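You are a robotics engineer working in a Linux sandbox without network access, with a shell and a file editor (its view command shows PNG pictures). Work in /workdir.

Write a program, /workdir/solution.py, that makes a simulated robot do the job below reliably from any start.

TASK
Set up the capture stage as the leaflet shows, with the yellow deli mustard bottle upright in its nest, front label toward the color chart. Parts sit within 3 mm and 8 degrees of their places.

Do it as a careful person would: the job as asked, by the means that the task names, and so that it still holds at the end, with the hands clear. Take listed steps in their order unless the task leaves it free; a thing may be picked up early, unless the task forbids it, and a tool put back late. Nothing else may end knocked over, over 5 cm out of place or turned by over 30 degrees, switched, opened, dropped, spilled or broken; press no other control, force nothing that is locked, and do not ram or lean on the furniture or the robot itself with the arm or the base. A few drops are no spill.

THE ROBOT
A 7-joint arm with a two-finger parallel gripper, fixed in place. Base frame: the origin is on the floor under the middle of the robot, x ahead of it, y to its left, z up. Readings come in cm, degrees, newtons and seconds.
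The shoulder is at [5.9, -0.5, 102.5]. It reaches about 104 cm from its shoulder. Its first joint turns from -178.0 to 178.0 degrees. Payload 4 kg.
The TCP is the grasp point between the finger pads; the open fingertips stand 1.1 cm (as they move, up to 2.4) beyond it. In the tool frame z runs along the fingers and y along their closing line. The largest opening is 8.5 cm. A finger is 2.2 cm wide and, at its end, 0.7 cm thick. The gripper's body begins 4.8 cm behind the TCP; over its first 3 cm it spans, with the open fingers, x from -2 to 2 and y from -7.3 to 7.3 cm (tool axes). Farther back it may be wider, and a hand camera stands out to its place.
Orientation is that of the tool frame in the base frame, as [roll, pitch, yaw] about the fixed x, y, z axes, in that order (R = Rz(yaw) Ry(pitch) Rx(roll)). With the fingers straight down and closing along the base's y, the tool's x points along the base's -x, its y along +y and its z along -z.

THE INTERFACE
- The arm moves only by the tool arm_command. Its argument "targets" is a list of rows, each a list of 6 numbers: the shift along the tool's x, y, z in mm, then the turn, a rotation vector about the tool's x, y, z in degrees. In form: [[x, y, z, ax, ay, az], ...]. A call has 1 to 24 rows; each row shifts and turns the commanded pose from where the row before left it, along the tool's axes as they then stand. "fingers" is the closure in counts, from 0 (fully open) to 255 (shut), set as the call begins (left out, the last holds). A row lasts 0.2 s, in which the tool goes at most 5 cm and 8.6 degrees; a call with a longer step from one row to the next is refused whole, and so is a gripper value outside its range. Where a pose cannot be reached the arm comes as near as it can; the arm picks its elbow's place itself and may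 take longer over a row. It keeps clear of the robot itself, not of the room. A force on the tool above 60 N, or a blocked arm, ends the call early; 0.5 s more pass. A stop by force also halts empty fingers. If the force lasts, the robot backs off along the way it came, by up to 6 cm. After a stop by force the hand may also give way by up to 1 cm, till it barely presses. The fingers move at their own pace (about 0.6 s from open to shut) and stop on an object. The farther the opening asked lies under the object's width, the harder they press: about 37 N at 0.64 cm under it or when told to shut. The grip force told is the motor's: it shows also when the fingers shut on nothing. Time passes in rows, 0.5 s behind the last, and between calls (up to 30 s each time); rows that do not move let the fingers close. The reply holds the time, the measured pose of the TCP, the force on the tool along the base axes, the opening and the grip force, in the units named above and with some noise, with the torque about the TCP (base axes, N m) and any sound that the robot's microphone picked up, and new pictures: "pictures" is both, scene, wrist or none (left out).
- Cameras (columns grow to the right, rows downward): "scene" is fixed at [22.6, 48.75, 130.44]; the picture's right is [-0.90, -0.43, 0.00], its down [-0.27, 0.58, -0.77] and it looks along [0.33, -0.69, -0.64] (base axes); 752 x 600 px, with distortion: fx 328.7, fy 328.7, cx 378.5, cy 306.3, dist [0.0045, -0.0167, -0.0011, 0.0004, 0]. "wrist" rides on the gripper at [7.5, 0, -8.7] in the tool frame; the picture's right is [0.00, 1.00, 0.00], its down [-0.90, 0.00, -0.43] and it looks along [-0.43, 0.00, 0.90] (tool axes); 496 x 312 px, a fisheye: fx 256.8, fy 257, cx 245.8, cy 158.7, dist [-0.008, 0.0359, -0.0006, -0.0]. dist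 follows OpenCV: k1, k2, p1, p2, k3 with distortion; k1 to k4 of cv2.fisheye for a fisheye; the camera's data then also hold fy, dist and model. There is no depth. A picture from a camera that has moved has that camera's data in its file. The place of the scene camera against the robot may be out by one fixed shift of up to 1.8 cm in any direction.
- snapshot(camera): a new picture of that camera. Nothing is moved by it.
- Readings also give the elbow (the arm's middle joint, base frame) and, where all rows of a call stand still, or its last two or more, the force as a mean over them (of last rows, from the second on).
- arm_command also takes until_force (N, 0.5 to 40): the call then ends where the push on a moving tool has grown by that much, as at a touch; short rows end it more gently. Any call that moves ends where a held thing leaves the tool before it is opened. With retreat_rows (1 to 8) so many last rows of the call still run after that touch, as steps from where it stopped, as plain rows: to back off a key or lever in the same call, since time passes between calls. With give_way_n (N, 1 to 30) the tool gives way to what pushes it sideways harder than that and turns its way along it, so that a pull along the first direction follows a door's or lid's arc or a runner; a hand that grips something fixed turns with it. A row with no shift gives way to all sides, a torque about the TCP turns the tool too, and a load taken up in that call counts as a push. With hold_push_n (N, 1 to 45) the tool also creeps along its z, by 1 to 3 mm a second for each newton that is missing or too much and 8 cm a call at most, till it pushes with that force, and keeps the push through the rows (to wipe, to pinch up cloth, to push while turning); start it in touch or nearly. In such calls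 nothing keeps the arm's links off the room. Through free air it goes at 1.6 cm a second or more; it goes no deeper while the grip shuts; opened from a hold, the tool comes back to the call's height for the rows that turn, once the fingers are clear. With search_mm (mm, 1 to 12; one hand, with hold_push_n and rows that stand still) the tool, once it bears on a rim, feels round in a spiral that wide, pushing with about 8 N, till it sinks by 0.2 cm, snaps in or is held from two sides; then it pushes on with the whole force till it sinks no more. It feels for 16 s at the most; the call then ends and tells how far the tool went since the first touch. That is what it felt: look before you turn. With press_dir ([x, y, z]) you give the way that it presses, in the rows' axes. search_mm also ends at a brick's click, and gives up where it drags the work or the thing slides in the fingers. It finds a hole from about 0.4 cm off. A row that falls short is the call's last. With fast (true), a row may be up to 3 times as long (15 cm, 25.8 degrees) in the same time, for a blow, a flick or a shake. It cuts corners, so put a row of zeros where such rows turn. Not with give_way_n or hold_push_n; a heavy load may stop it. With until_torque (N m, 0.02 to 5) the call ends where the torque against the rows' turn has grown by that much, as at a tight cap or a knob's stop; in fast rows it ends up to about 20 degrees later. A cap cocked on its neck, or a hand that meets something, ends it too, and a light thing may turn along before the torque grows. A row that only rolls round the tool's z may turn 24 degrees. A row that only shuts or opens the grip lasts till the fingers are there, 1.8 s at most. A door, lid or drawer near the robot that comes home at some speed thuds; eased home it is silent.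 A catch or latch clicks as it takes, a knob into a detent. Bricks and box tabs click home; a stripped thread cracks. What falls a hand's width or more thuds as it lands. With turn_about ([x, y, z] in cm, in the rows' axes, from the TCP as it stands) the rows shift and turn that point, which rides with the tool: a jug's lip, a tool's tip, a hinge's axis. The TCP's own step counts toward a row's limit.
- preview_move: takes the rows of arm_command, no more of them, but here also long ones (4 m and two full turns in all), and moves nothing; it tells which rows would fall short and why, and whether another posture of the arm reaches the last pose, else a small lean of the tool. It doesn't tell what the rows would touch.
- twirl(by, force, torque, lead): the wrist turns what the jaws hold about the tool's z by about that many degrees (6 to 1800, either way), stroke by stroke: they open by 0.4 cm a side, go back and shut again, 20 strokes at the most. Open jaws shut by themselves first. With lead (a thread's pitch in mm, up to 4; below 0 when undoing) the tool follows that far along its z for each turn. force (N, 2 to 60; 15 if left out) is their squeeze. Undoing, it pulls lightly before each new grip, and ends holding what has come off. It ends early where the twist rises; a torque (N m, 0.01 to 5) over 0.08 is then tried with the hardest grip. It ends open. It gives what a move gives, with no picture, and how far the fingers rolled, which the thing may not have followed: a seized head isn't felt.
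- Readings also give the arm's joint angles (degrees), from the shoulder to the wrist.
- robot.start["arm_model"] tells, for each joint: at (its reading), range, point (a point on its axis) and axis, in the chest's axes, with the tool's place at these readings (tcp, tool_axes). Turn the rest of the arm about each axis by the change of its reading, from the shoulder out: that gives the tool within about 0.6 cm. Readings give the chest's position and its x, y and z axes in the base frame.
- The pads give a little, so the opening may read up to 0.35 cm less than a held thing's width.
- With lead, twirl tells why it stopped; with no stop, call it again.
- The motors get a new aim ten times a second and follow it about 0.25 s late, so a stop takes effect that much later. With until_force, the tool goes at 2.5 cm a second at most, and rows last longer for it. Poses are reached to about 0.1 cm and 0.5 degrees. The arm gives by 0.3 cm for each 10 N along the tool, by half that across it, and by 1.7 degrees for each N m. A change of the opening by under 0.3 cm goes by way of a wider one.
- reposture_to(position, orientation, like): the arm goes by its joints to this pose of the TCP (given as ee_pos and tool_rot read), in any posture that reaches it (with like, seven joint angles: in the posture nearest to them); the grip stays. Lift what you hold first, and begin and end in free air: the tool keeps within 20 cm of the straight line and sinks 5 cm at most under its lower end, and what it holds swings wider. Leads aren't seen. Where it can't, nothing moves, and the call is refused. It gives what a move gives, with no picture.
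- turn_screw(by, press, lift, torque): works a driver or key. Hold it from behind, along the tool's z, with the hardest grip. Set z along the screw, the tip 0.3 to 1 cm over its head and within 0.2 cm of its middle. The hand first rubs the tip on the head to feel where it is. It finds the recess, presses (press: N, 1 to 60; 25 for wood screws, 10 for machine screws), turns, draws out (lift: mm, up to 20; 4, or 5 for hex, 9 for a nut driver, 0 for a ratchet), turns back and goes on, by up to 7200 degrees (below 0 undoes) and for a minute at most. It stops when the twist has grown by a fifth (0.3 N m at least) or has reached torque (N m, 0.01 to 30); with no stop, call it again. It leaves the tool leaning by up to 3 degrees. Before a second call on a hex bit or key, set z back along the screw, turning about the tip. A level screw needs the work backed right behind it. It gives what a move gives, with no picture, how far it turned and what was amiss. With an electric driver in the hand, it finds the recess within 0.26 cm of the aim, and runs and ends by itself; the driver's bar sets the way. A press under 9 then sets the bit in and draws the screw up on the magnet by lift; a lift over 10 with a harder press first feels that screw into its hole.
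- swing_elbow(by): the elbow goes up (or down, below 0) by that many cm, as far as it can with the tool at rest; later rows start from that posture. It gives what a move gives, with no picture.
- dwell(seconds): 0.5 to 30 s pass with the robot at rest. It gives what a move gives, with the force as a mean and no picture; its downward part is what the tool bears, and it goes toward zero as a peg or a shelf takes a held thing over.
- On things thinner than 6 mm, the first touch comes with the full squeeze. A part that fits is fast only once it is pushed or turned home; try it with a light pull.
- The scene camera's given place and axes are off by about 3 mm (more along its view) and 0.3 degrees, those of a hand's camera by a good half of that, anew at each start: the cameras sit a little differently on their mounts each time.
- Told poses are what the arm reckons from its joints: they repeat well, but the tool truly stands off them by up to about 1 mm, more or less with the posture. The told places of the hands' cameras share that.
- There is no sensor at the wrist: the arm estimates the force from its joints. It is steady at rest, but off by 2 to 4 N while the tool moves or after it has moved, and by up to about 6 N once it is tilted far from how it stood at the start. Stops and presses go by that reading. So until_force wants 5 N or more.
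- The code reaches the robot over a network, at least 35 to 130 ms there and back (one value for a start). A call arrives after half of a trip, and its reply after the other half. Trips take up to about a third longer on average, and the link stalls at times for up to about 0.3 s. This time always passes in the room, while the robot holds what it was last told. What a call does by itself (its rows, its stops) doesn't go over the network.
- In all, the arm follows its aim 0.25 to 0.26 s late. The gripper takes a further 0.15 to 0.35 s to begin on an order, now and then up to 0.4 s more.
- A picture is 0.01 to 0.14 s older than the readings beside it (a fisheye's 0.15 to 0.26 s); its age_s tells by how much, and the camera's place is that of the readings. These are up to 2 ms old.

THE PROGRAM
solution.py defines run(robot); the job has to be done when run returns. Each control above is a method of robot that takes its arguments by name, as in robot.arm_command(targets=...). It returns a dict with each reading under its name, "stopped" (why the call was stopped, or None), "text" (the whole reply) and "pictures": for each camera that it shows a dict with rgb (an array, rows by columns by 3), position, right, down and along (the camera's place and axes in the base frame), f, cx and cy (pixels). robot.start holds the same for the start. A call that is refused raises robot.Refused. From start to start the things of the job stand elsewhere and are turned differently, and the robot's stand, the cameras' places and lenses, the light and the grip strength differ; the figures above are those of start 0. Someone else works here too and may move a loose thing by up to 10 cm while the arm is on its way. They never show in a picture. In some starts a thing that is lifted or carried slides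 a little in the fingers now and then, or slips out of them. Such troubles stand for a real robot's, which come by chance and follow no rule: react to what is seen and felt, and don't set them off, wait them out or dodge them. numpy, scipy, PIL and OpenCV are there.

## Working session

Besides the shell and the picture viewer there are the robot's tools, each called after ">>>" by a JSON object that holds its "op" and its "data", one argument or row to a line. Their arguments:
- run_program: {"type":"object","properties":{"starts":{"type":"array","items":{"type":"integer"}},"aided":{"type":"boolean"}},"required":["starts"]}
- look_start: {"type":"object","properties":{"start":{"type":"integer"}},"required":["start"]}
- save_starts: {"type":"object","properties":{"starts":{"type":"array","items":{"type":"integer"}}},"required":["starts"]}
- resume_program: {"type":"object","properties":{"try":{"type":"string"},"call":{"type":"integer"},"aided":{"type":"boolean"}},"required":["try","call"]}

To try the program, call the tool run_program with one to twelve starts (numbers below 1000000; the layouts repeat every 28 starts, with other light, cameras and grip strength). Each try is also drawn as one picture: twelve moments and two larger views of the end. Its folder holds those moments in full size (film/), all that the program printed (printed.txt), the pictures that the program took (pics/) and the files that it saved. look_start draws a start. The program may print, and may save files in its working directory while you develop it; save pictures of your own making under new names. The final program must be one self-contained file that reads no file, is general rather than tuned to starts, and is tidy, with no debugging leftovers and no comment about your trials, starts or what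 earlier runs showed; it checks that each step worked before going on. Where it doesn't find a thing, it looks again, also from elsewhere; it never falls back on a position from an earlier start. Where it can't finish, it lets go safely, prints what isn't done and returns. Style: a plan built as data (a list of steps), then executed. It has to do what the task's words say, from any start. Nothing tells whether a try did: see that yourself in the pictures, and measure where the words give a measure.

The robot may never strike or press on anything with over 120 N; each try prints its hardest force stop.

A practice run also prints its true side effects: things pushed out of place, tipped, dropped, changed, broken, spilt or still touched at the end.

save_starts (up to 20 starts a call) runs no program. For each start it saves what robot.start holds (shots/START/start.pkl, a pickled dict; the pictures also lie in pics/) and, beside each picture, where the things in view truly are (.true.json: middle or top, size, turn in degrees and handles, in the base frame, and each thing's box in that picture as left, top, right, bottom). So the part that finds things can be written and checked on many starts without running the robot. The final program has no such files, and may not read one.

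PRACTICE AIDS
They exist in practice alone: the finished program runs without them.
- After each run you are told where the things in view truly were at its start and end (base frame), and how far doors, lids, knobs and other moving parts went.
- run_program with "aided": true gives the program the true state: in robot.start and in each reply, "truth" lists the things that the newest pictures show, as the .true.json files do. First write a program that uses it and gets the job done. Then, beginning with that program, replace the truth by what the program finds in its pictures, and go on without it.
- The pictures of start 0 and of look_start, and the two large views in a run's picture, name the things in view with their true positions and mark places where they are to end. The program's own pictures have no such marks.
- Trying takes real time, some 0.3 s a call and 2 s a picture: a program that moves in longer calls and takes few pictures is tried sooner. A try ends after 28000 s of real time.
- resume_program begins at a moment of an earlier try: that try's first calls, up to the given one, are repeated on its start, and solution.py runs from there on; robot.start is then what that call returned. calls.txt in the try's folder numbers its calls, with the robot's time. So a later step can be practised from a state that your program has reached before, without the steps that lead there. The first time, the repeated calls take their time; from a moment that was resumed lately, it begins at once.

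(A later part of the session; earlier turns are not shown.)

```bash
cd /workdir && cat -n src/f_job.py | sed -n 1,340p
```

```text
     1	
     2	
     3	# ---------------------------------------------------------------- the job
     4	
     5	@dataclass
     6	class Step:
     7	    """A part, the place of its origin on the stage, and how far it slides down into that place."""
     8	    part: str
     9	    place: tuple
    10	    depth: float
    11	
    12	
    13	# The stage's x runs to the right and its y to the back, as seen from the arrow at its front.
    14	PLAN = [Step("riser", (0, -0.5, PLATE), 1.2),
    15	        Step("nest", (0, -0.5, PLATE + 3), 1.15),
    16	        Step("matt ball", (-7.8, 8, PLATE), 1.7),
    17	        Step("mirror ball", (7.8, 8, PLATE), 1.7),
    18	        Step("orange cube", (-7.8, 2, PLATE), 1.1),
    19	        Step("blue cube", (7.8, 2, PLATE), 1.1),
    20	        Step("green cube", (7.8, -7.8, PLATE), 1.1),
    21	        Step("red cube", (-7.8, -7.8, PLATE), 1.1),
    22	        Step("bottle", (0, -0.5, PLATE + 4.6), 1.5),
    23	        Step("chart", (0, -7.8, PLATE), 1.0)]
    24	
    25	UNCALIBRATED = np.eye(4)
    26	HIGH = 107.0
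    27	HOME = hand_pose((46, 14, HIGH), 10, (0, 28))
    28	# (ahead, left, lean) of the hand, from the stage's middle, for a first and for a second look over the table
    29	ROUNDS = [[(-16, 32, 25), (-6, 20, 42), (-6, -20, 42), (-16, -32, 25), (-16, 0, 25)],
    30	          [(-14, -18, 15), (-2, -34, 35), (-2, 0, 35), (-2, 36, 35), (-14, 46, 20), (-14, 18, 15)]]
    31	FOUND, STILL_THERE = 0.5, 0.4                      # the likeness at which a thing counts as seen: anywhere, or where expected
    32	SURE = 0.3                                         # the lead at which its prints count as read
    33	TALLEST = 11                                       # a part is carried over this height while a thing's place is unknown
    34	DETOUR = 10                                        # the cost of one more move
    35	TRIES = 12                                         # moves that one step may take
    36	# how a part may have gone between the pads: swung, slid or twisted; a ball may also roll sideways
    37	SLIDES = [*(shift(z=0.3) @ turn(y=swing) for swing in (0, -8, 8, -16, 16, -26, 26, -40, 40)),
    38	          *(shift(across, 0, down) for across in (-2, -1, 0, 1, 2) for down in (0.7, 1.5)),
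    39	          *(shift(side * across, 0, 1) @ turn(y=side * swing) for side in (-1, 1) for across in (1, 2) for swing in (-40, -20, 20, 40)),
    40	          *(shift(z=down) @ turn(z=twist) for down in (0, 0.5) for twist in (-16, -8, 8, 16))]
    41	ROLLS = [shift(z=down) @ turn(sway, swing) for down in (0.3, 1.2) for sway in (-24, -16, -8, 8, 16, 24) for swing in range(-24, 25, 12)]
    42	NUDGES = [(0, 0), (0, 0), *((radius * np.cos(angle), radius * np.sin(angle))
    43	                            for radius, first in ((0.18, 0), (0.33, 0.5)) for angle in first + np.arange(6) * np.pi / 3)]
    44	
    45	
    46	def nearest_twin(thing, pose, other):
    47	    return min(twins(thing, pose), key=lambda twin: np.linalg.norm(turn_of(inverse(other) @ twin)))
    48	
    49	
    50	def gap(thing, a, b):
    51	    """How far apart two poses of the thing are, in cm and in degrees."""
    52	    apart = np.linalg.norm(place(a, thing.middle) - place(b, thing.middle))
    53	    if not thing.symmetry:
    54	        return apart, angle_between(a[:3, 2], b[:3, 2])
    55	    return apart, np.linalg.norm(turn_of(inverse(a) @ nearest_twin(thing, b, a)))
    56	
    57	
    58	def is_read(prints, lead):
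    59	    return not prints or lead > SURE - 0.05
    60	
    61	
    62	def poses_at(spot, lies=(np.eye(4),)):
    63	    return [shift(*spot) @ turn(z=angle) @ lie for lie in lies for angle in range(0, 360, 30)]
    64	
    65	
    66	class Job:
    67	    def __init__(self, robot):
    68	        self.arm = Arm(robot)
    69	        things = [make_stage(), make_leaflet(), make_board(), make_rest(), make_bottle(), make_chart(),
    70	                  *map(make_cube, CUBE_COLOURS), make_nest(), make_riser(),
    71	                  make_ball("matt ball", "matt"), make_ball("mirror ball", "busy")]
    72	        self.things = {thing.name: thing for thing in things}
    73	        self.stage = self.things["stage"]
    74	        self.mount, self.table_colour, self.table = UNCALIBRATED, None, None
    75	        self.held = None                           # the part in the hand
    76	        self.grip = self.first_grip = None         # the hand's pose in that part's frame: now, and as it was taken
    77	        self.seated, self.checked = set(), False
    78	        self.rounds = itertools.cycle(ROUNDS)
    79	        self.troubles = Trouble, robot.Refused
    80	
    81	    def others(self, *but):
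    82	        return [thing for thing in self.things.values() if thing.pose is not None and thing not in (*but, self.held)]
    83	
    84	    def loose_parts(self, *but):
    85	        return [thing for thing in self.others(*but, *self.seated) if thing.holds]
    86	
    87	    # -------- getting about
    88	
    89	    def way_to(self, pose, roll, level):
    90	        """A part is carried low, slowly and round things; the empty hand goes straight and higher."""
    91	        room, start = Room(self.others()), self.arm.pose
    92	        points, swing = hand_points(round(self.arm.opening, 1), 1.0), self.arm.swing(pose, roll)
    93	        if not self.held:
    94	            track = np.array([start[:2, 3], pose[:2, 3]])
    95	            lowest = max(min(start[2, 3], pose[2, 3]), TABLE + 14 * (np.linalg.norm(track[1] - track[0]) > 12))
    96	            return room.flight(start, pose, swing, points, track, np.zeros(3), 2.5, lowest, 3.3, level)
    97	        load, centre = (place(inverse(self.grip), own) for own in (spread_points(self.held.solids, 0.8), self.held.middle))
    98	        hanging = (load - centre) @ start[:3, :3].T
    99	        headroom = 2 - hanging[:, 2].min() - centre @ start[2, :3]
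   100	        risks = room.risks(np.linalg.norm(hanging[:, :2], axis=1).max(), headroom, self.table.table_top)
   101	        track = safest_track(place(start, centre)[:2], place(pose, centre)[:2], risks)
   102	        lowest = TABLE + (TALLEST + headroom) * any(thing.pose is None for thing in self.things.values())
   103	        return room.flight(start, pose, swing, np.vstack([points, load]), track, centre, 1.5, lowest, 2.0, level)
   104	
   105	    def travel(self, pose, roll=None):
   106	        """Goes up, across and down to the pose, clear of everything."""
   107	        roll = min(rolls(pose, self.arm.roll))[1] if roll is None else roll
   108	        for tries_left in (2, 1, 0):
   109	            try:
   110	                first, *across = self.way_to(pose, roll, tries_left < 2)
   111	                if first[2, 3] > self.arm.pose[2, 3] + 0.7:
   112	                    self.arm.go(first, 2.0)
   113	                self.arm.sweep(across)
   114	                return self.arm.go(pose, 2.0) if across[-1][2, 3] > pose[2, 3] + 0.1 else None
   115	            except FellShort:
   116	                if not tries_left:
   117	                    raise
   118	
   119	    def rise(self):
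   120	        """Lifts the empty hand high above everything and brings the arm into an easy posture."""
   121	        x, y, z = self.arm.pose[:3, 3]
   122	        self.travel(within_reach(hand_pose((x, y, max(z, HIGH)), spin_and_lean(self.arm.pose)[0])), self.arm.roll)
   123	        if self.arm.is_awkward() or abs(self.arm.roll) > 175:
   124	            self.arm.straighten(HOME)
   125	
   126	    # -------- looking
   127	
   128	    def look(self):
   129	        picture = self.arm.picture()
   130	        covers = [(make_hand(round(self.arm.opening, 1), False), self.arm.pose)]
   131	        if self.held:
   132	            covers.append((self.held, self.arm.pose @ inverse(self.grip)))
   133	        return View(picture, self.mount, covers, self.table_colour)
   134	
   135	    def look_from(self, pose):
   136	        """A look with the empty hand open, from a pose where it has room for that."""
   137	        self.travel(pose)
   138	        if self.arm.opening < 8:
   139	            self.arm.open(8.5)
   140	        return self.look()
   141	
   142	    def look_at(self, points, screens, directions, unlike, distance):
   143	        """A look at the points, past the things that may screen them: along one of the directions, and unlike earlier views."""
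   144	        room, centre, options = Room(self.others()), points.mean(axis=0), []
   145	        for spin, lean, aside, farther in itertools.product(range(0, 360, 20), (-25, -15, 0, 12, 25, 40), (0, -25, 25), (1, 1.35)):
   146	            hand = hand_pose((0, 0, 0), spin, (0, lean))
   147	            ray = (hand @ LENS @ turn(x=8) @ turn(y=aside))[:3, 2]
   148	            wanted = shift(*centre - farther * distance * ray - (hand @ LENS)[:3, 3]) @ hand
   149	            pose = within_reach(wanted)
   150	            cost = strain(pose) + np.linalg.norm(pose - wanted) + abs(lean) / 60 + abs(aside) / 12 + 6 * (farther - 1)
   151	            if cost < np.inf:
   152	                cost += min(rolls(pose, self.arm.roll))[0] / 2 - 6 * max((ray @ direction for direction in directions), default=0)
   153	                cost += sum(5 * ramp(angle_between(ray, centre - view.eye), 55, 0) for view in unlike)
   154	                options.append((cost, pose))
   155	        least, best = np.inf, None
   156	        for cost, pose in sorted(options, key=lambda option: option[0]):
   157	            if cost < least:
   158	                eye = (pose @ LENS)[:3, 3]
   159	                cost += 16 * np.any([thing.blocks(thing.pose, eye, points) for thing in screens], axis=0).mean()
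   160	                if cost < least and room.clearance(place(pose, hand_points(8.5))) > 2.5:
   161	                    least, best = cost, pose
   162	        if best is None:
   163	            raise Trouble("there is no free place to look from")
   164	        return self.look_from(best)
   165	
   166	    def look_at_part(self, part, pose, unlike):
   167	        """A look at the part, if it is at this pose, and at its prints."""
   168	        directions = [-pose[:3, :3] @ normal for _, _, normal in part.prints]
   169	        return self.look_at(place(pose, part.probes), self.others(part), directions, unlike, 27)
   170	
   171	    def look_round(self):
   172	        """Pictures of the whole table from high up; each round is taken from other places than the last."""
   173	        self.rise()
   174	        x, y, _ = HOME[:3, 3] + [14, 0, 0] if self.stage.pose is None else self.stage.pose[:3, 3]
   175	        places = [((x + ahead, y + left, HIGH), lean) for ahead, left, lean in next(self.rounds)]
   176	        return [self.look_from(within_reach(hand_pose(at, heading(at) / 2, (0, lean)))) for at, lean in places]
   177	
   178	    def note(self, thing, pose, views):
   179	        """Notes where the thing is and, by its prints, which way it faces."""
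   180	        if thing.prints:
   181	            pose, thing.lead = facing(thing, pose, views, self.others(thing), min(thing.lead, SURE))
   182	        thing.pose = pose
   183	
   184	    def search(self, thing, survey):
   185	        """Seeks the thing all over the survey and notes where it is, if it is there."""
   186	        others, rest, finds = self.others(thing), self.things["parts rest"].pose, [(0.0, None)]
   187	        if thing.name == "chart" and rest is not None:     # in a slot of the rest it shows little more than its edge
   188	            for slot in (rest @ shift(end, 0, 0.9) @ turn(z=angle) for end in (-6, 6) for angle in (0, 180)):
   189	                if survey.in_reach[cell_of(slot[None, :3, 3])]:
   190	                    pose = settle(thing, slot, survey.views, others)
   191	                    finds.append((likeness(thing, pose, survey.views, others) + 0.3, pose))
   192	        if self.mount is not UNCALIBRATED or all(like < FOUND for like, _ in finds):
   193	            finds.append(survey.best(thing, others, np.arange(-130, -49, 4) if thing.name == "leaflet" else None))
   194	        like, pose = max(finds, key=lambda find: find[0])
   195	        if like > (0.35 if thing.deck else FOUND):
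   196	            thing.lead = 0.0
   197	            self.note(thing, pose, survey.views)
   198	
   199	    def take_stock(self):
   200	        """Finds all the things, and calibrates the camera on the stage's grid."""
   201	        self.rise()
   202	        self.arm.straighten(HOME)
   203	        views = [self.look()]
   204	        self.search(self.stage, Survey(views))
   205	        for _ in ROUNDS:
   206	            views += self.look_round()
   207	            self.table = Survey(views)
   208	            for thing in self.things.values():
   209	                if thing.pose is None or thing is self.stage:
   210	                    self.search(thing, self.table)
   211	            if all(thing.pose is not None for thing in self.things.values()):
   212	                break
   213	        if self.stage.pose is None:
   214	            raise Trouble("the stage is not to be seen")
   215	        self.table_colour = np.median([view.table_colour for view in views], axis=0)
   216	        middle = self.stage.pose[:2, 3]
   217	        for spin, height in (95, 23), (-95, 23):
   218	            views.append(self.look_from(hand_pose((*middle - 4 * unit(middle), TABLE + height), heading(middle) + spin, (0, 5))))
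   219	        self.mount = calibrate(self.stage, views, self.others(self.stage))
   220	        self.note(self.stage, self.stage.pose, views)
   221	        for thing in self.others(self.stage):
   222	            thing.pose = settle(thing, thing.pose, views, self.others(thing))
   223	
   224	    def look_again(self):
   225	        """Surveys the table anew. What is not seen is taken to be where it was."""
   226	        survey, stage = Survey(self.look_round(), self.table), self.stage
   227	        like, pose = survey.best(stage, self.others(stage, *self.seated))
   228	        if like > 0.35:
   229	            self.move_stage(max((pose @ turn(z=angle) for angle in QUARTERS), key=lambda pose: pose[:3, 0] @ stage.pose[:3, 0]))
   230	        for thing in self.things.values():
   231	            if thing is not stage and thing not in self.seated:
   232	                if thing.pose is None or likeness(thing, thing.pose, survey.views, self.others(thing)) < FOUND:
   233	                    self.search(thing, survey)
   234	
   235	    def confirm(self, part, views):
   236	        """Measures the part anew, where it was or nearby. False if the views do not show it."""
   237	        others = self.others(part)
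   238	        pose = settle(part, part.pose, views, others)
   239	        like = likeness(part, pose, views, others)
   240	        found = like > (STILL_THERE if gap(part, pose, part.pose)[0] < 0.3 else FOUND)
   241	        if like < FOUND + 0.15:
   242	            x, y, _ = place(part.pose, part.middle)
   243	            other_like, other_pose = Survey(views, self.table, ((x - 16, x + 16), (y - 16, y + 16))).best(part, others)
   244	            if other_like > max(like + 0.1, FOUND):
   245	                found, pose, part.lead = True, other_pose, 0.0
   246	        if found:
   247	            self.note(part, pose, views)
   248	        return found
   249	
   250	    def inspect(self, part):
   251	        """Looks from three sides at where the part is thought to be, and at its neighbours. True if it is there."""
   252	        views = []
   253	        for _ in range(3):
   254	            views.append(self.look_at_part(part, part.pose, views))
   255	        if not self.confirm(part, views):
   256	            return False
   257	        for other in self.loose_parts(part):
   258	            if sum(view.sees(place(other.pose, other.corners), self.others(other)).all() for view in views) > 1:
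   259	                self.confirm(other, views)
   260	        return True
   261	
   262	    def find(self, part):
   263	        """Looks for a part that is not where it was thought to be: first round that place, then all over the table."""
   264	        tried = []
   265	        for rounds_left in (3, 2, 1, 0):
   266	            if part.pose is not None and self.inspect(part):
   267	                return
   268	            part.pose = None
   269	            if rounds_left:
   270	                survey = Survey(self.look_round(), self.table)
   271	                survey.rule_out(tried)
   272	                self.search(part, survey)
   273	                tried += [] if part.pose is None else [place(part.pose, part.middle)]
   274	        raise Trouble("it is not to be seen")
   275	
   276	    def read_prints(self, part):
   277	        """Looks at the part from more sides till it is clear which way it faces, or else leaves that till it is placed."""
   278	        views = []
   279	        while not is_read(part.prints, part.lead) and len(views) < 3:
   280	            views.append(self.look_at_part(part, part.pose, views))
   281	            if not self.confirm(part, views):
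   282	                return self.find(part)
   283	
   284	    def measure_grip(self, view):
   285	        """Measures how the part sits in the fingers: as before, sunk a little, or slid and swung between the pads."""
   286	        part, hand = self.held, self.arm.pose
   287	        before, pads, finds = hand @ inverse(self.grip), hand @ shift(z=1), []
   288	
   289	        def attempt(pose, across, along, swing, reaches, doubt):
   290	            play = np.array([across, 0.1, along, min(swing, part.sway), swing, max(swing, 2)])
   291	            pose = fit(part, pose, [view], [], play, pads, reaches)
   292	            slid, swung = np.linalg.norm((inverse(pads) @ pose @ inverse(before) @ pads)[:3, 3]), gap(part, pose, before)[1]
   293	            doubt += slid / 25 + min(swung / 120, 0.05 + swung / 600)
   294	            finds.append((edge_votes(part, pose, view, [])[1], colour_vote(part, pose, [view], []), doubt, pose))
   295	
   296	        def likeliest():
   297	            enough = 0.8 * max(find[1] for find in finds) + 1e-6
   298	            return max(finds, key=lambda find: (find[0] * min(find[1] / enough, 1) - find[2]).sum())
   299	
   300	        if self.grip is not self.first_grip:
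   301	            attempt(before, 0, 0, 0, (), 0.41)
   302	        attempt(before, 0.3, 0.01, 1, (5, 3, 2, 1.5), 0.45)
   303	        attempt(shift(z=-0.3) @ before, 0.3, 0.2, 4, (6, 4, 2.5, 1.5), 0.48)
   304	        votes, colour, doubt, pose = likeliest()
   305	        if votes.sum() < 0.8 * (len(votes) + 3) or colour < 0.6:
   306	            for slide in SLIDES + ROLLS * (not part.symmetry):
   307	                attempt(pads @ slide @ inverse(pads) @ hand @ inverse(self.first_grip), 1, 1, 6, (10, 7, 4, 2.5, 1.5), 0.52)
   308	            votes, _, doubt, pose = likeliest()
   309	        if votes.sum() <= min(doubt, 0.52) * len(votes):
   310	            raise Trouble("it does not sit in the fingers as it should")
   311	        self.grip, view.covers[-1] = inverse(pose) @ hand, (part, pose)
   312	
   313	    def move_stage(self, pose):
   314	        """Notes the stage's pose; the parts on it go with it."""
   315	        for part in self.seated:
   316	            part.pose = pose @ inverse(self.stage.pose) @ part.pose
   317	        self.stage.pose = pose
   318	
   319	    def measure_stage(self, views):
   320	        stage, others = self.stage, self.others(self.stage)
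   321	        pose = fit(stage, stage.pose, views, others, np.array([0.2, 0.2, 0.02, 0, 0, 1]), reaches=(6, 4, 2.5, 1.5))
   322	        votes = np.concatenate([edge_votes(stage, pose, view, others)[1] for view in views])
   323	        if votes.sum() < 0.52 * len(votes):
   324	            raise Trouble("the stage is not where it was")
   325	        self.move_stage(pose)
   326	
   327	    def sits(self, step, views):
   328	        """Whether the views show the step's part in its place, and facing the right way."""
   329	        part, goal = self.things[step.part], self.goal(step)
   330	        others = self.others(part)
   331	        pose = fit(part, goal, views, others, np.array([0.5, 0.5, 0.01, 0, 0, 5 if part.symmetry else 0]), reaches=(5, 3, 2, 1.5))
   332	        faced, lead = facing(part, pose, views, others, min(part.lead, SURE)) if part.prints else (pose, 0)
   333	        apart, turned = gap(part, faced, goal)
   334	        return apart < 0.3 and turned < 7 and is_read(part.prints, lead) and likeness(part, pose, views, others) > STILL_THERE
   335	
   336	    def check(self, step, views):
   337	        """Makes sure, with more looks if need be, that the step's part sits in its place; if not, finds it."""
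   338	        part, closer = self.things[step.part], []
   339	        while not self.sits(step, closer or views):
   340	            if len(closer) == 3:
```

```bash
cd /workdir && cat -n src/f_job.py | sed -n 340,610p
```

```text
   340	            if len(closer) == 3:
   341	                self.seated.discard(part)
   342	                return self.find(part)
   343	            closer.append(self.look_at_part(part, self.goal(step), closer))
   344	            self.measure_stage(closer)
   345	        part.pose, part.lead = self.goal(step), SURE
   346	        self.seated.add(part)
   347	
   348	    def check_all(self, plan):
   349	        """A last look at the stage from three sides. What lies under a part that sits right sits right too."""
   350	        views, points = [], place(self.stage.pose, patch((-8, 8), (-8, 8), (6, 6), 3))
   351	        for along in self.stage.pose[:3, 1], self.stage.pose[:3, 0], -self.stage.pose[:3, 0]:
   352	            views.append(self.look_at(points, self.others(self.stage, *self.seated), [along], views, 36))
   353	        self.measure_stage(views)
   354	        for step in {step.place[:2]: step for step in plan}.values():
   355	            self.check(step, views)
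   356	        self.checked = True
   357	
   358	    # -------- handling
   359	
   360	    def goal(self, step):
   361	        return self.stage.pose @ shift(*step.place)
   362	
   363	    def pick(self, part, move):
   364	        """Takes the part. False if it turned out to be elsewhere, so that the move must be planned anew."""
   365	        planned = part.pose
   366	        self.arm.open(min(self.arm.opening, move.width + PICK_GAP))
   367	        self.travel(shift(z=APPROACH) @ planned @ move.grip, move.roll)
   368	        if abs(self.arm.opening - move.width - PICK_GAP) > 0.3:
   369	            self.arm.open(move.width + PICK_GAP)
   370	        if not self.confirm(part, [self.look()]):
   371	            self.find(part)
   372	            return False
   373	        apart, turned = gap(part, part.pose, planned)
   374	        if apart > 0.6 or turned > 10:
   375	            return False
   376	        grasp = nearest_twin(part, part.pose, planned) @ move.grip
   377	        self.arm.go(shift(z=APPROACH - 0.8) @ grasp)
   378	        if not (self.arm.feel(shift(z=0.8) @ grasp, 0.5) and self.arm.feel(grasp, 0.3)):
   379	            self.arm.go(shift(z=APPROACH) @ self.arm.pose)
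   380	            self.find(part)
   381	            raise Trouble("the fingers met something on their way down")
   382	        self.arm.close()
   383	        if not -0.55 < self.arm.opening - move.width < 0.4:
   384	            self.let_go(max(move.width, self.arm.opening) + RELEASE_GAP)
   385	            self.find(part)
   386	            raise Trouble("the fingers did not close on it as they should")
   387	        self.held, self.arm.width = part, self.arm.opening
   388	        self.grip = self.first_grip = move.grip @ inverse(grasp) @ self.arm.pose
   389	        self.arm.go(shift(z=2.2) @ self.arm.pose, 0.7)
   390	        self.measure_grip(self.look())
   391	        return True
   392	
   393	    def let_go(self, opening):
   394	        if self.held:
   395	            self.held.pose = self.arm.pose @ inverse(self.grip)
   396	        self.held = None
   397	        self.arm.open(opening)
   398	        self.arm.go(shift(z=2) @ self.arm.pose, 0.7)
   399	        self.arm.go(shift(z=APPROACH - 2) @ self.arm.pose)
   400	
   401	    def grasp_at(self, goal):
   402	        """The hand's pose that brings the held part to the goal, if the hand has room there."""
   403	        pose, points = goal @ self.grip, hand_points(round(self.arm.opening + RELEASE_GAP, 1))
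   404	        if strain(pose) == np.inf or Room(self.others()).clearance(place(shift(z=0.15) @ pose, points)) < 0.05:
   405	            raise Trouble("it sits in the fingers so that it cannot be put there")
   406	        return pose
   407	
   408	    def insert(self, step, goal):
   409	        """Lines the held part up over its place by sight and slides it home, feeling for the way if it is blocked."""
   410	        on_stage, hover = inverse(self.stage.pose) @ goal, step.depth + 1.0
   411	        self.travel(shift(z=hover + 1.5) @ self.grasp_at(goal))
   412	        for nudge in NUDGES:
   413	            for _ in range(3):
   414	                view = self.look()
   415	                self.measure_grip(view)
   416	                self.measure_stage([view])
   417	                home = shift(*nudge) @ self.grasp_at(self.stage.pose @ on_stage)
   418	                left = inverse(self.arm.pose) @ shift(z=hover) @ home
   419	                if np.linalg.norm(left[:3, 3]) < 0.4 and np.linalg.norm(turn_of(left)) < 3:
   420	                    break
   421	                self.arm.go(shift(z=hover) @ home, 1.0)
   422	            self.arm.go(shift(z=step.depth + 0.6) @ home, 0.3)
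   423	            for height in (step.depth + 0.25, -0.15):
   424	                if not self.arm.feel(shift(z=height) @ home, 0.2):
   425	                    break
   426	            if self.arm.pose[2, 3] - home[2, 3] < 0.5:
   427	                return
   428	            self.arm.go(shift(z=hover) @ home, 0.7)
   429	        raise Trouble("it does not go into its place")
   430	
   431	    def set_down(self, goal):
   432	        """Puts the held part on the table and lets go of it."""
   433	        part = self.held
   434	        self.travel(shift(z=2) @ self.grasp_at(goal))
   435	        for _ in range(3):
   436	            self.measure_grip(self.look())
   437	            if gap(part, self.arm.pose @ inverse(self.grip), goal)[1] < 1.5:
   438	                break
   439	            self.arm.go(shift(z=2) @ self.grasp_at(goal), 0.7)
   440	        self.arm.go(shift(z=0.8) @ goal @ self.grip, 0.7)
   441	        self.arm.feel(shift(z=-0.2) @ goal @ self.grip, 0.15, 7)
   442	        self.let_go(self.arm.width + PICK_GAP)
   443	        part.pose = goal
   444	        if not self.confirm(part, [self.look()]):
   445	            self.find(part)
   446	
   447	    def free_spots(self, part, avoid):
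   448	        """Bare places within easy reach to stand the part on, the best first; `avoid` is a point to keep away from."""
   449	        cells = CELLS[::4, ::4].reshape(-1, 3) + TABLE * UP
   450	        bare = ndimage.distance_transform_edt(np.pad(self.table.bare, 1))[1:-1:4, 1:-1:4].ravel() * CELL
   451	        edge = ndimage.distance_transform_edt(self.table.table_top)[::4, ::4].ravel() * CELL
   452	        room = np.min([thing.distance(thing.pose, cells + UP) for thing in self.others(part)], axis=0)
   453	        size = np.linalg.norm(part.corners[:, :2], axis=1).max()
   454	        cost = (8 * ramp(room - size, 12, 2) + 8 * ramp(np.linalg.norm(cells - avoid, axis=1), 32, 15) + 6 * ramp(edge, 14, 4)
   455	                + ((np.linalg.norm((cells - SHOULDER)[:, :2], axis=1) - 53) / 8) ** 2
   456	                + np.linalg.norm(cells - part.pose[:3, 3], axis=1) / (3 if is_tipped(part.pose) else 8))
   457	        spots = []
   458	        for k in np.argsort(cost):
   459	            if min(bare[k], room[k]) > size + 2 and all(np.linalg.norm(cells[k] - spot) > 8 for spot in spots):
   460	                spots.append(cells[k])
   461	        return spots[:8]
   462	
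   463	    def detour(self, part, room, avoid, goals=None):
   464	        """A move that stands the part on a free spot, from where it is easily brought to the goals.
   465	
   466	        A tipped part that cannot be stood up at once is laid down so that the next move can, or can at least tip it."""
   467	        best, spots, upright = None, self.free_spots(part, avoid), [np.eye(4)]
   468	        choices = [(upright, upright), (part.lies, upright), (part.lies, part.lies)]
   469	        for (lies, next_lies), spot in itertools.product(choices if is_tipped(part.pose) else choices[:1], spots):
   470	            for pose, lie in itertools.product(poses_at(spot, lies), next_lies):
   471	                if lies is upright or abs(lie[2, :3] @ pose[2, :3]) < 0.5:
   472	                    limit = cost_of(best)
   473	                    move = best_move(part, part.pose, [pose], room, APPROACH, limit)
   474	                    onward = move and best_move(part, pose, goals or poses_at(spot, [lie]), room, APPROACH, limit - move.cost)
   475	                    if onward:
   476	                        best = replace(move, cost=move.cost + onward.cost)
   477	            if best:
   478	                break
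   479	        return best
   480	
   481	    def way_home(self, step, *without):
   482	        """The first move that takes the step's part toward its place, were some things not there, and if it is the last."""
   483	        part, centre = self.things[step.part], self.stage.pose[:3, 3]
   484	        room, goals = Room(self.others(part, *without)), twins(part, self.goal(step))
   485	        if is_tipped(part.pose):
   486	            return self.detour(part, room, centre), False
   487	        move = best_move(part, part.pose, goals, room, step.depth + 1.5)
   488	        detour = cost_of(move) > DETOUR and self.detour(part, room, centre, goals)
   489	        if cost_of(detour) + DETOUR < cost_of(move):
   490	            return replace(detour, cost=detour.cost + DETOUR), False
   491	        return move, True
   492	
   493	    def next_move(self, step):
   494	        """What to move next for this step, how, and whether that brings the step's part home."""
   495	        part = self.things[step.part]
   496	        move, final = self.way_home(step)
   497	        if cost_of(move) > DETOUR:
   498	            ends = np.array([part.pose[:3, 3], self.goal(step)[:3, 3]])
   499	            apart = {thing: np.linalg.norm(ends - thing.pose[:3, 3], axis=1) for thing in self.loose_parts(part)}
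   500	            near = sorted((thing for thing in apart if apart[thing].min() < 25), key=lambda thing: apart[thing].min())
   501	            for thing, alone in [*((thing, True) for thing in near), *((thing, False) for thing in near if not move)]:
   502	                if thing.name == "chart" and move:
   503	                    continue
   504	                if cost_of(self.way_home(step, *[thing] if alone else near)[0]) + DETOUR < cost_of(move):
   505	                    aside = self.detour(thing, Room(self.others(thing)), ends[apart[thing].argmin()])
   506	                    if aside:
   507	                        return thing, aside, False
   508	        if not move:
   509	            self.find(part)
   510	            raise Trouble("there is no way to grip it and bring it to its place")
   511	        return part, move, final
   512	
   513	    def attempt(self, step):
   514	        """One move toward the step."""
   515	        part = self.things[step.part]
   516	        if part.pose is None:
   517	            self.find(part)
   518	        self.read_prints(part)
   519	        moved, move, final = self.next_move(step)
   520	        if not self.pick(moved, move):
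   521	            return
   522	        if not final:
   523	            return self.set_down(move.goal)
   524	        self.insert(step, move.goal)
   525	        self.let_go(move.width + RELEASE_GAP)
   526	        self.check(step, [self.look()])
   527	
   528	    def put_away(self):
   529	        """Puts the held part on a free spot, upright if that can be."""
   530	        part, room = self.held, Room(self.others())
   531	        part.pose = self.arm.pose @ inverse(self.grip)
   532	        options = [(rank + 20 * is_tipped(pose) + room.cost(pose @ self.grip, self.arm.opening + PICK_GAP, APPROACH)
   533	                    + min(rolls(pose @ self.grip, self.arm.roll))[0], pose)
   534	                   for rank, spot in enumerate(self.free_spots(part, self.stage.pose[:3, 3]))
   535	                   for pose in poses_at(spot, [np.eye(4), *part.lies])]
   536	        cost, pose = min(options, key=lambda option: option[0], default=(np.inf, None))
   537	        if cost == np.inf:
   538	            raise Trouble("there is no place to put it")
   539	        self.set_down(pose)
   540	
   541	    def lower_and_release(self):
   542	        """Lowers whatever is still between the fingers till it bears on something, and lets go."""
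   543	        self.arm.width = None
   544	        self.arm.close()
   545	        if self.arm.opening > 0.3:
   546	            self.arm.feel(shift(z=min(TABLE + 3 - self.arm.pose[2, 3], 0)) @ self.arm.pose, 0.4, 7)
   547	        self.let_go(self.arm.opening + RELEASE_GAP)
   548	
   549	    def empty_hand(self):
   550	        """After trouble, frees the hand. Gives the part that it held if that must now be sought."""
   551	        part = self.held
   552	        if part and self.arm.width:
   553	            try:
   554	                self.put_away()
   555	            except self.troubles as trouble:
   556	                print(f"{part.name}: {trouble}")
   557	        if not self.held:
   558	            return None
   559	        self.lower_and_release()
   560	        x, y, _ = place(part.pose, part.middle)
   561	        part.pose, part.lead = shift(x, y, TABLE) @ turn(z=heading(part.pose[:3, 0])), 0.0
   562	        return part
   563	
   564	    def persist(self, name, action, is_done):
   565	        """Repeats the action till it is done. After trouble it first frees the hand, finds what fell and looks about."""
   566	        troubles = 0
   567	        for _ in range(TRIES):
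   568	            if is_done():
   569	                return
   570	            try:
   571	                lost = self.empty_hand()
   572	                if self.arm.is_awkward():
   573	                    self.rise()
   574	                if lost:
   575	                    self.find(lost)
   576	                if troubles > 1 and self.mount is not UNCALIBRATED:
   577	                    troubles = 0
   578	                    self.look_again()
   579	                action()
   580	            except self.troubles as trouble:
   581	                print(f"{name}: {trouble}")
   582	                troubles += 1
   583	        if not is_done():
   584	            raise Trouble(f"{name}: giving up")
   585	
   586	    def carry_out(self, plan):
   587	        """Takes the steps in their order, each till its part is seen to sit, and checks the whole at the end."""
   588	        self.persist("first look", self.take_stock, lambda: self.mount is not UNCALIBRATED)
   589	        for _ in range(3):
   590	            for step in plan:
   591	                self.persist(step.part, lambda: self.attempt(step), lambda: self.things[step.part] in self.seated)
   592	            self.checked = False
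   593	            self.persist("last look", lambda: self.check_all(plan), lambda: self.checked)
   594	            if len(self.seated) == len(plan):
   595	                return
   596	
   597	
   598	def run(robot):
   599	    job = Job(robot)
   600	    for action in functools.partial(job.carry_out, PLAN), job.empty_hand, job.rise:
   601	        try:
   602	            action()
   603	        except job.troubles as trouble:
   604	            print(trouble)
   605	    left = [step.part for step in PLAN if job.things[step.part] not in job.seated]
   606	    print(f"Not done: {', '.join(left)}." if left else "The stage is set up.")
```

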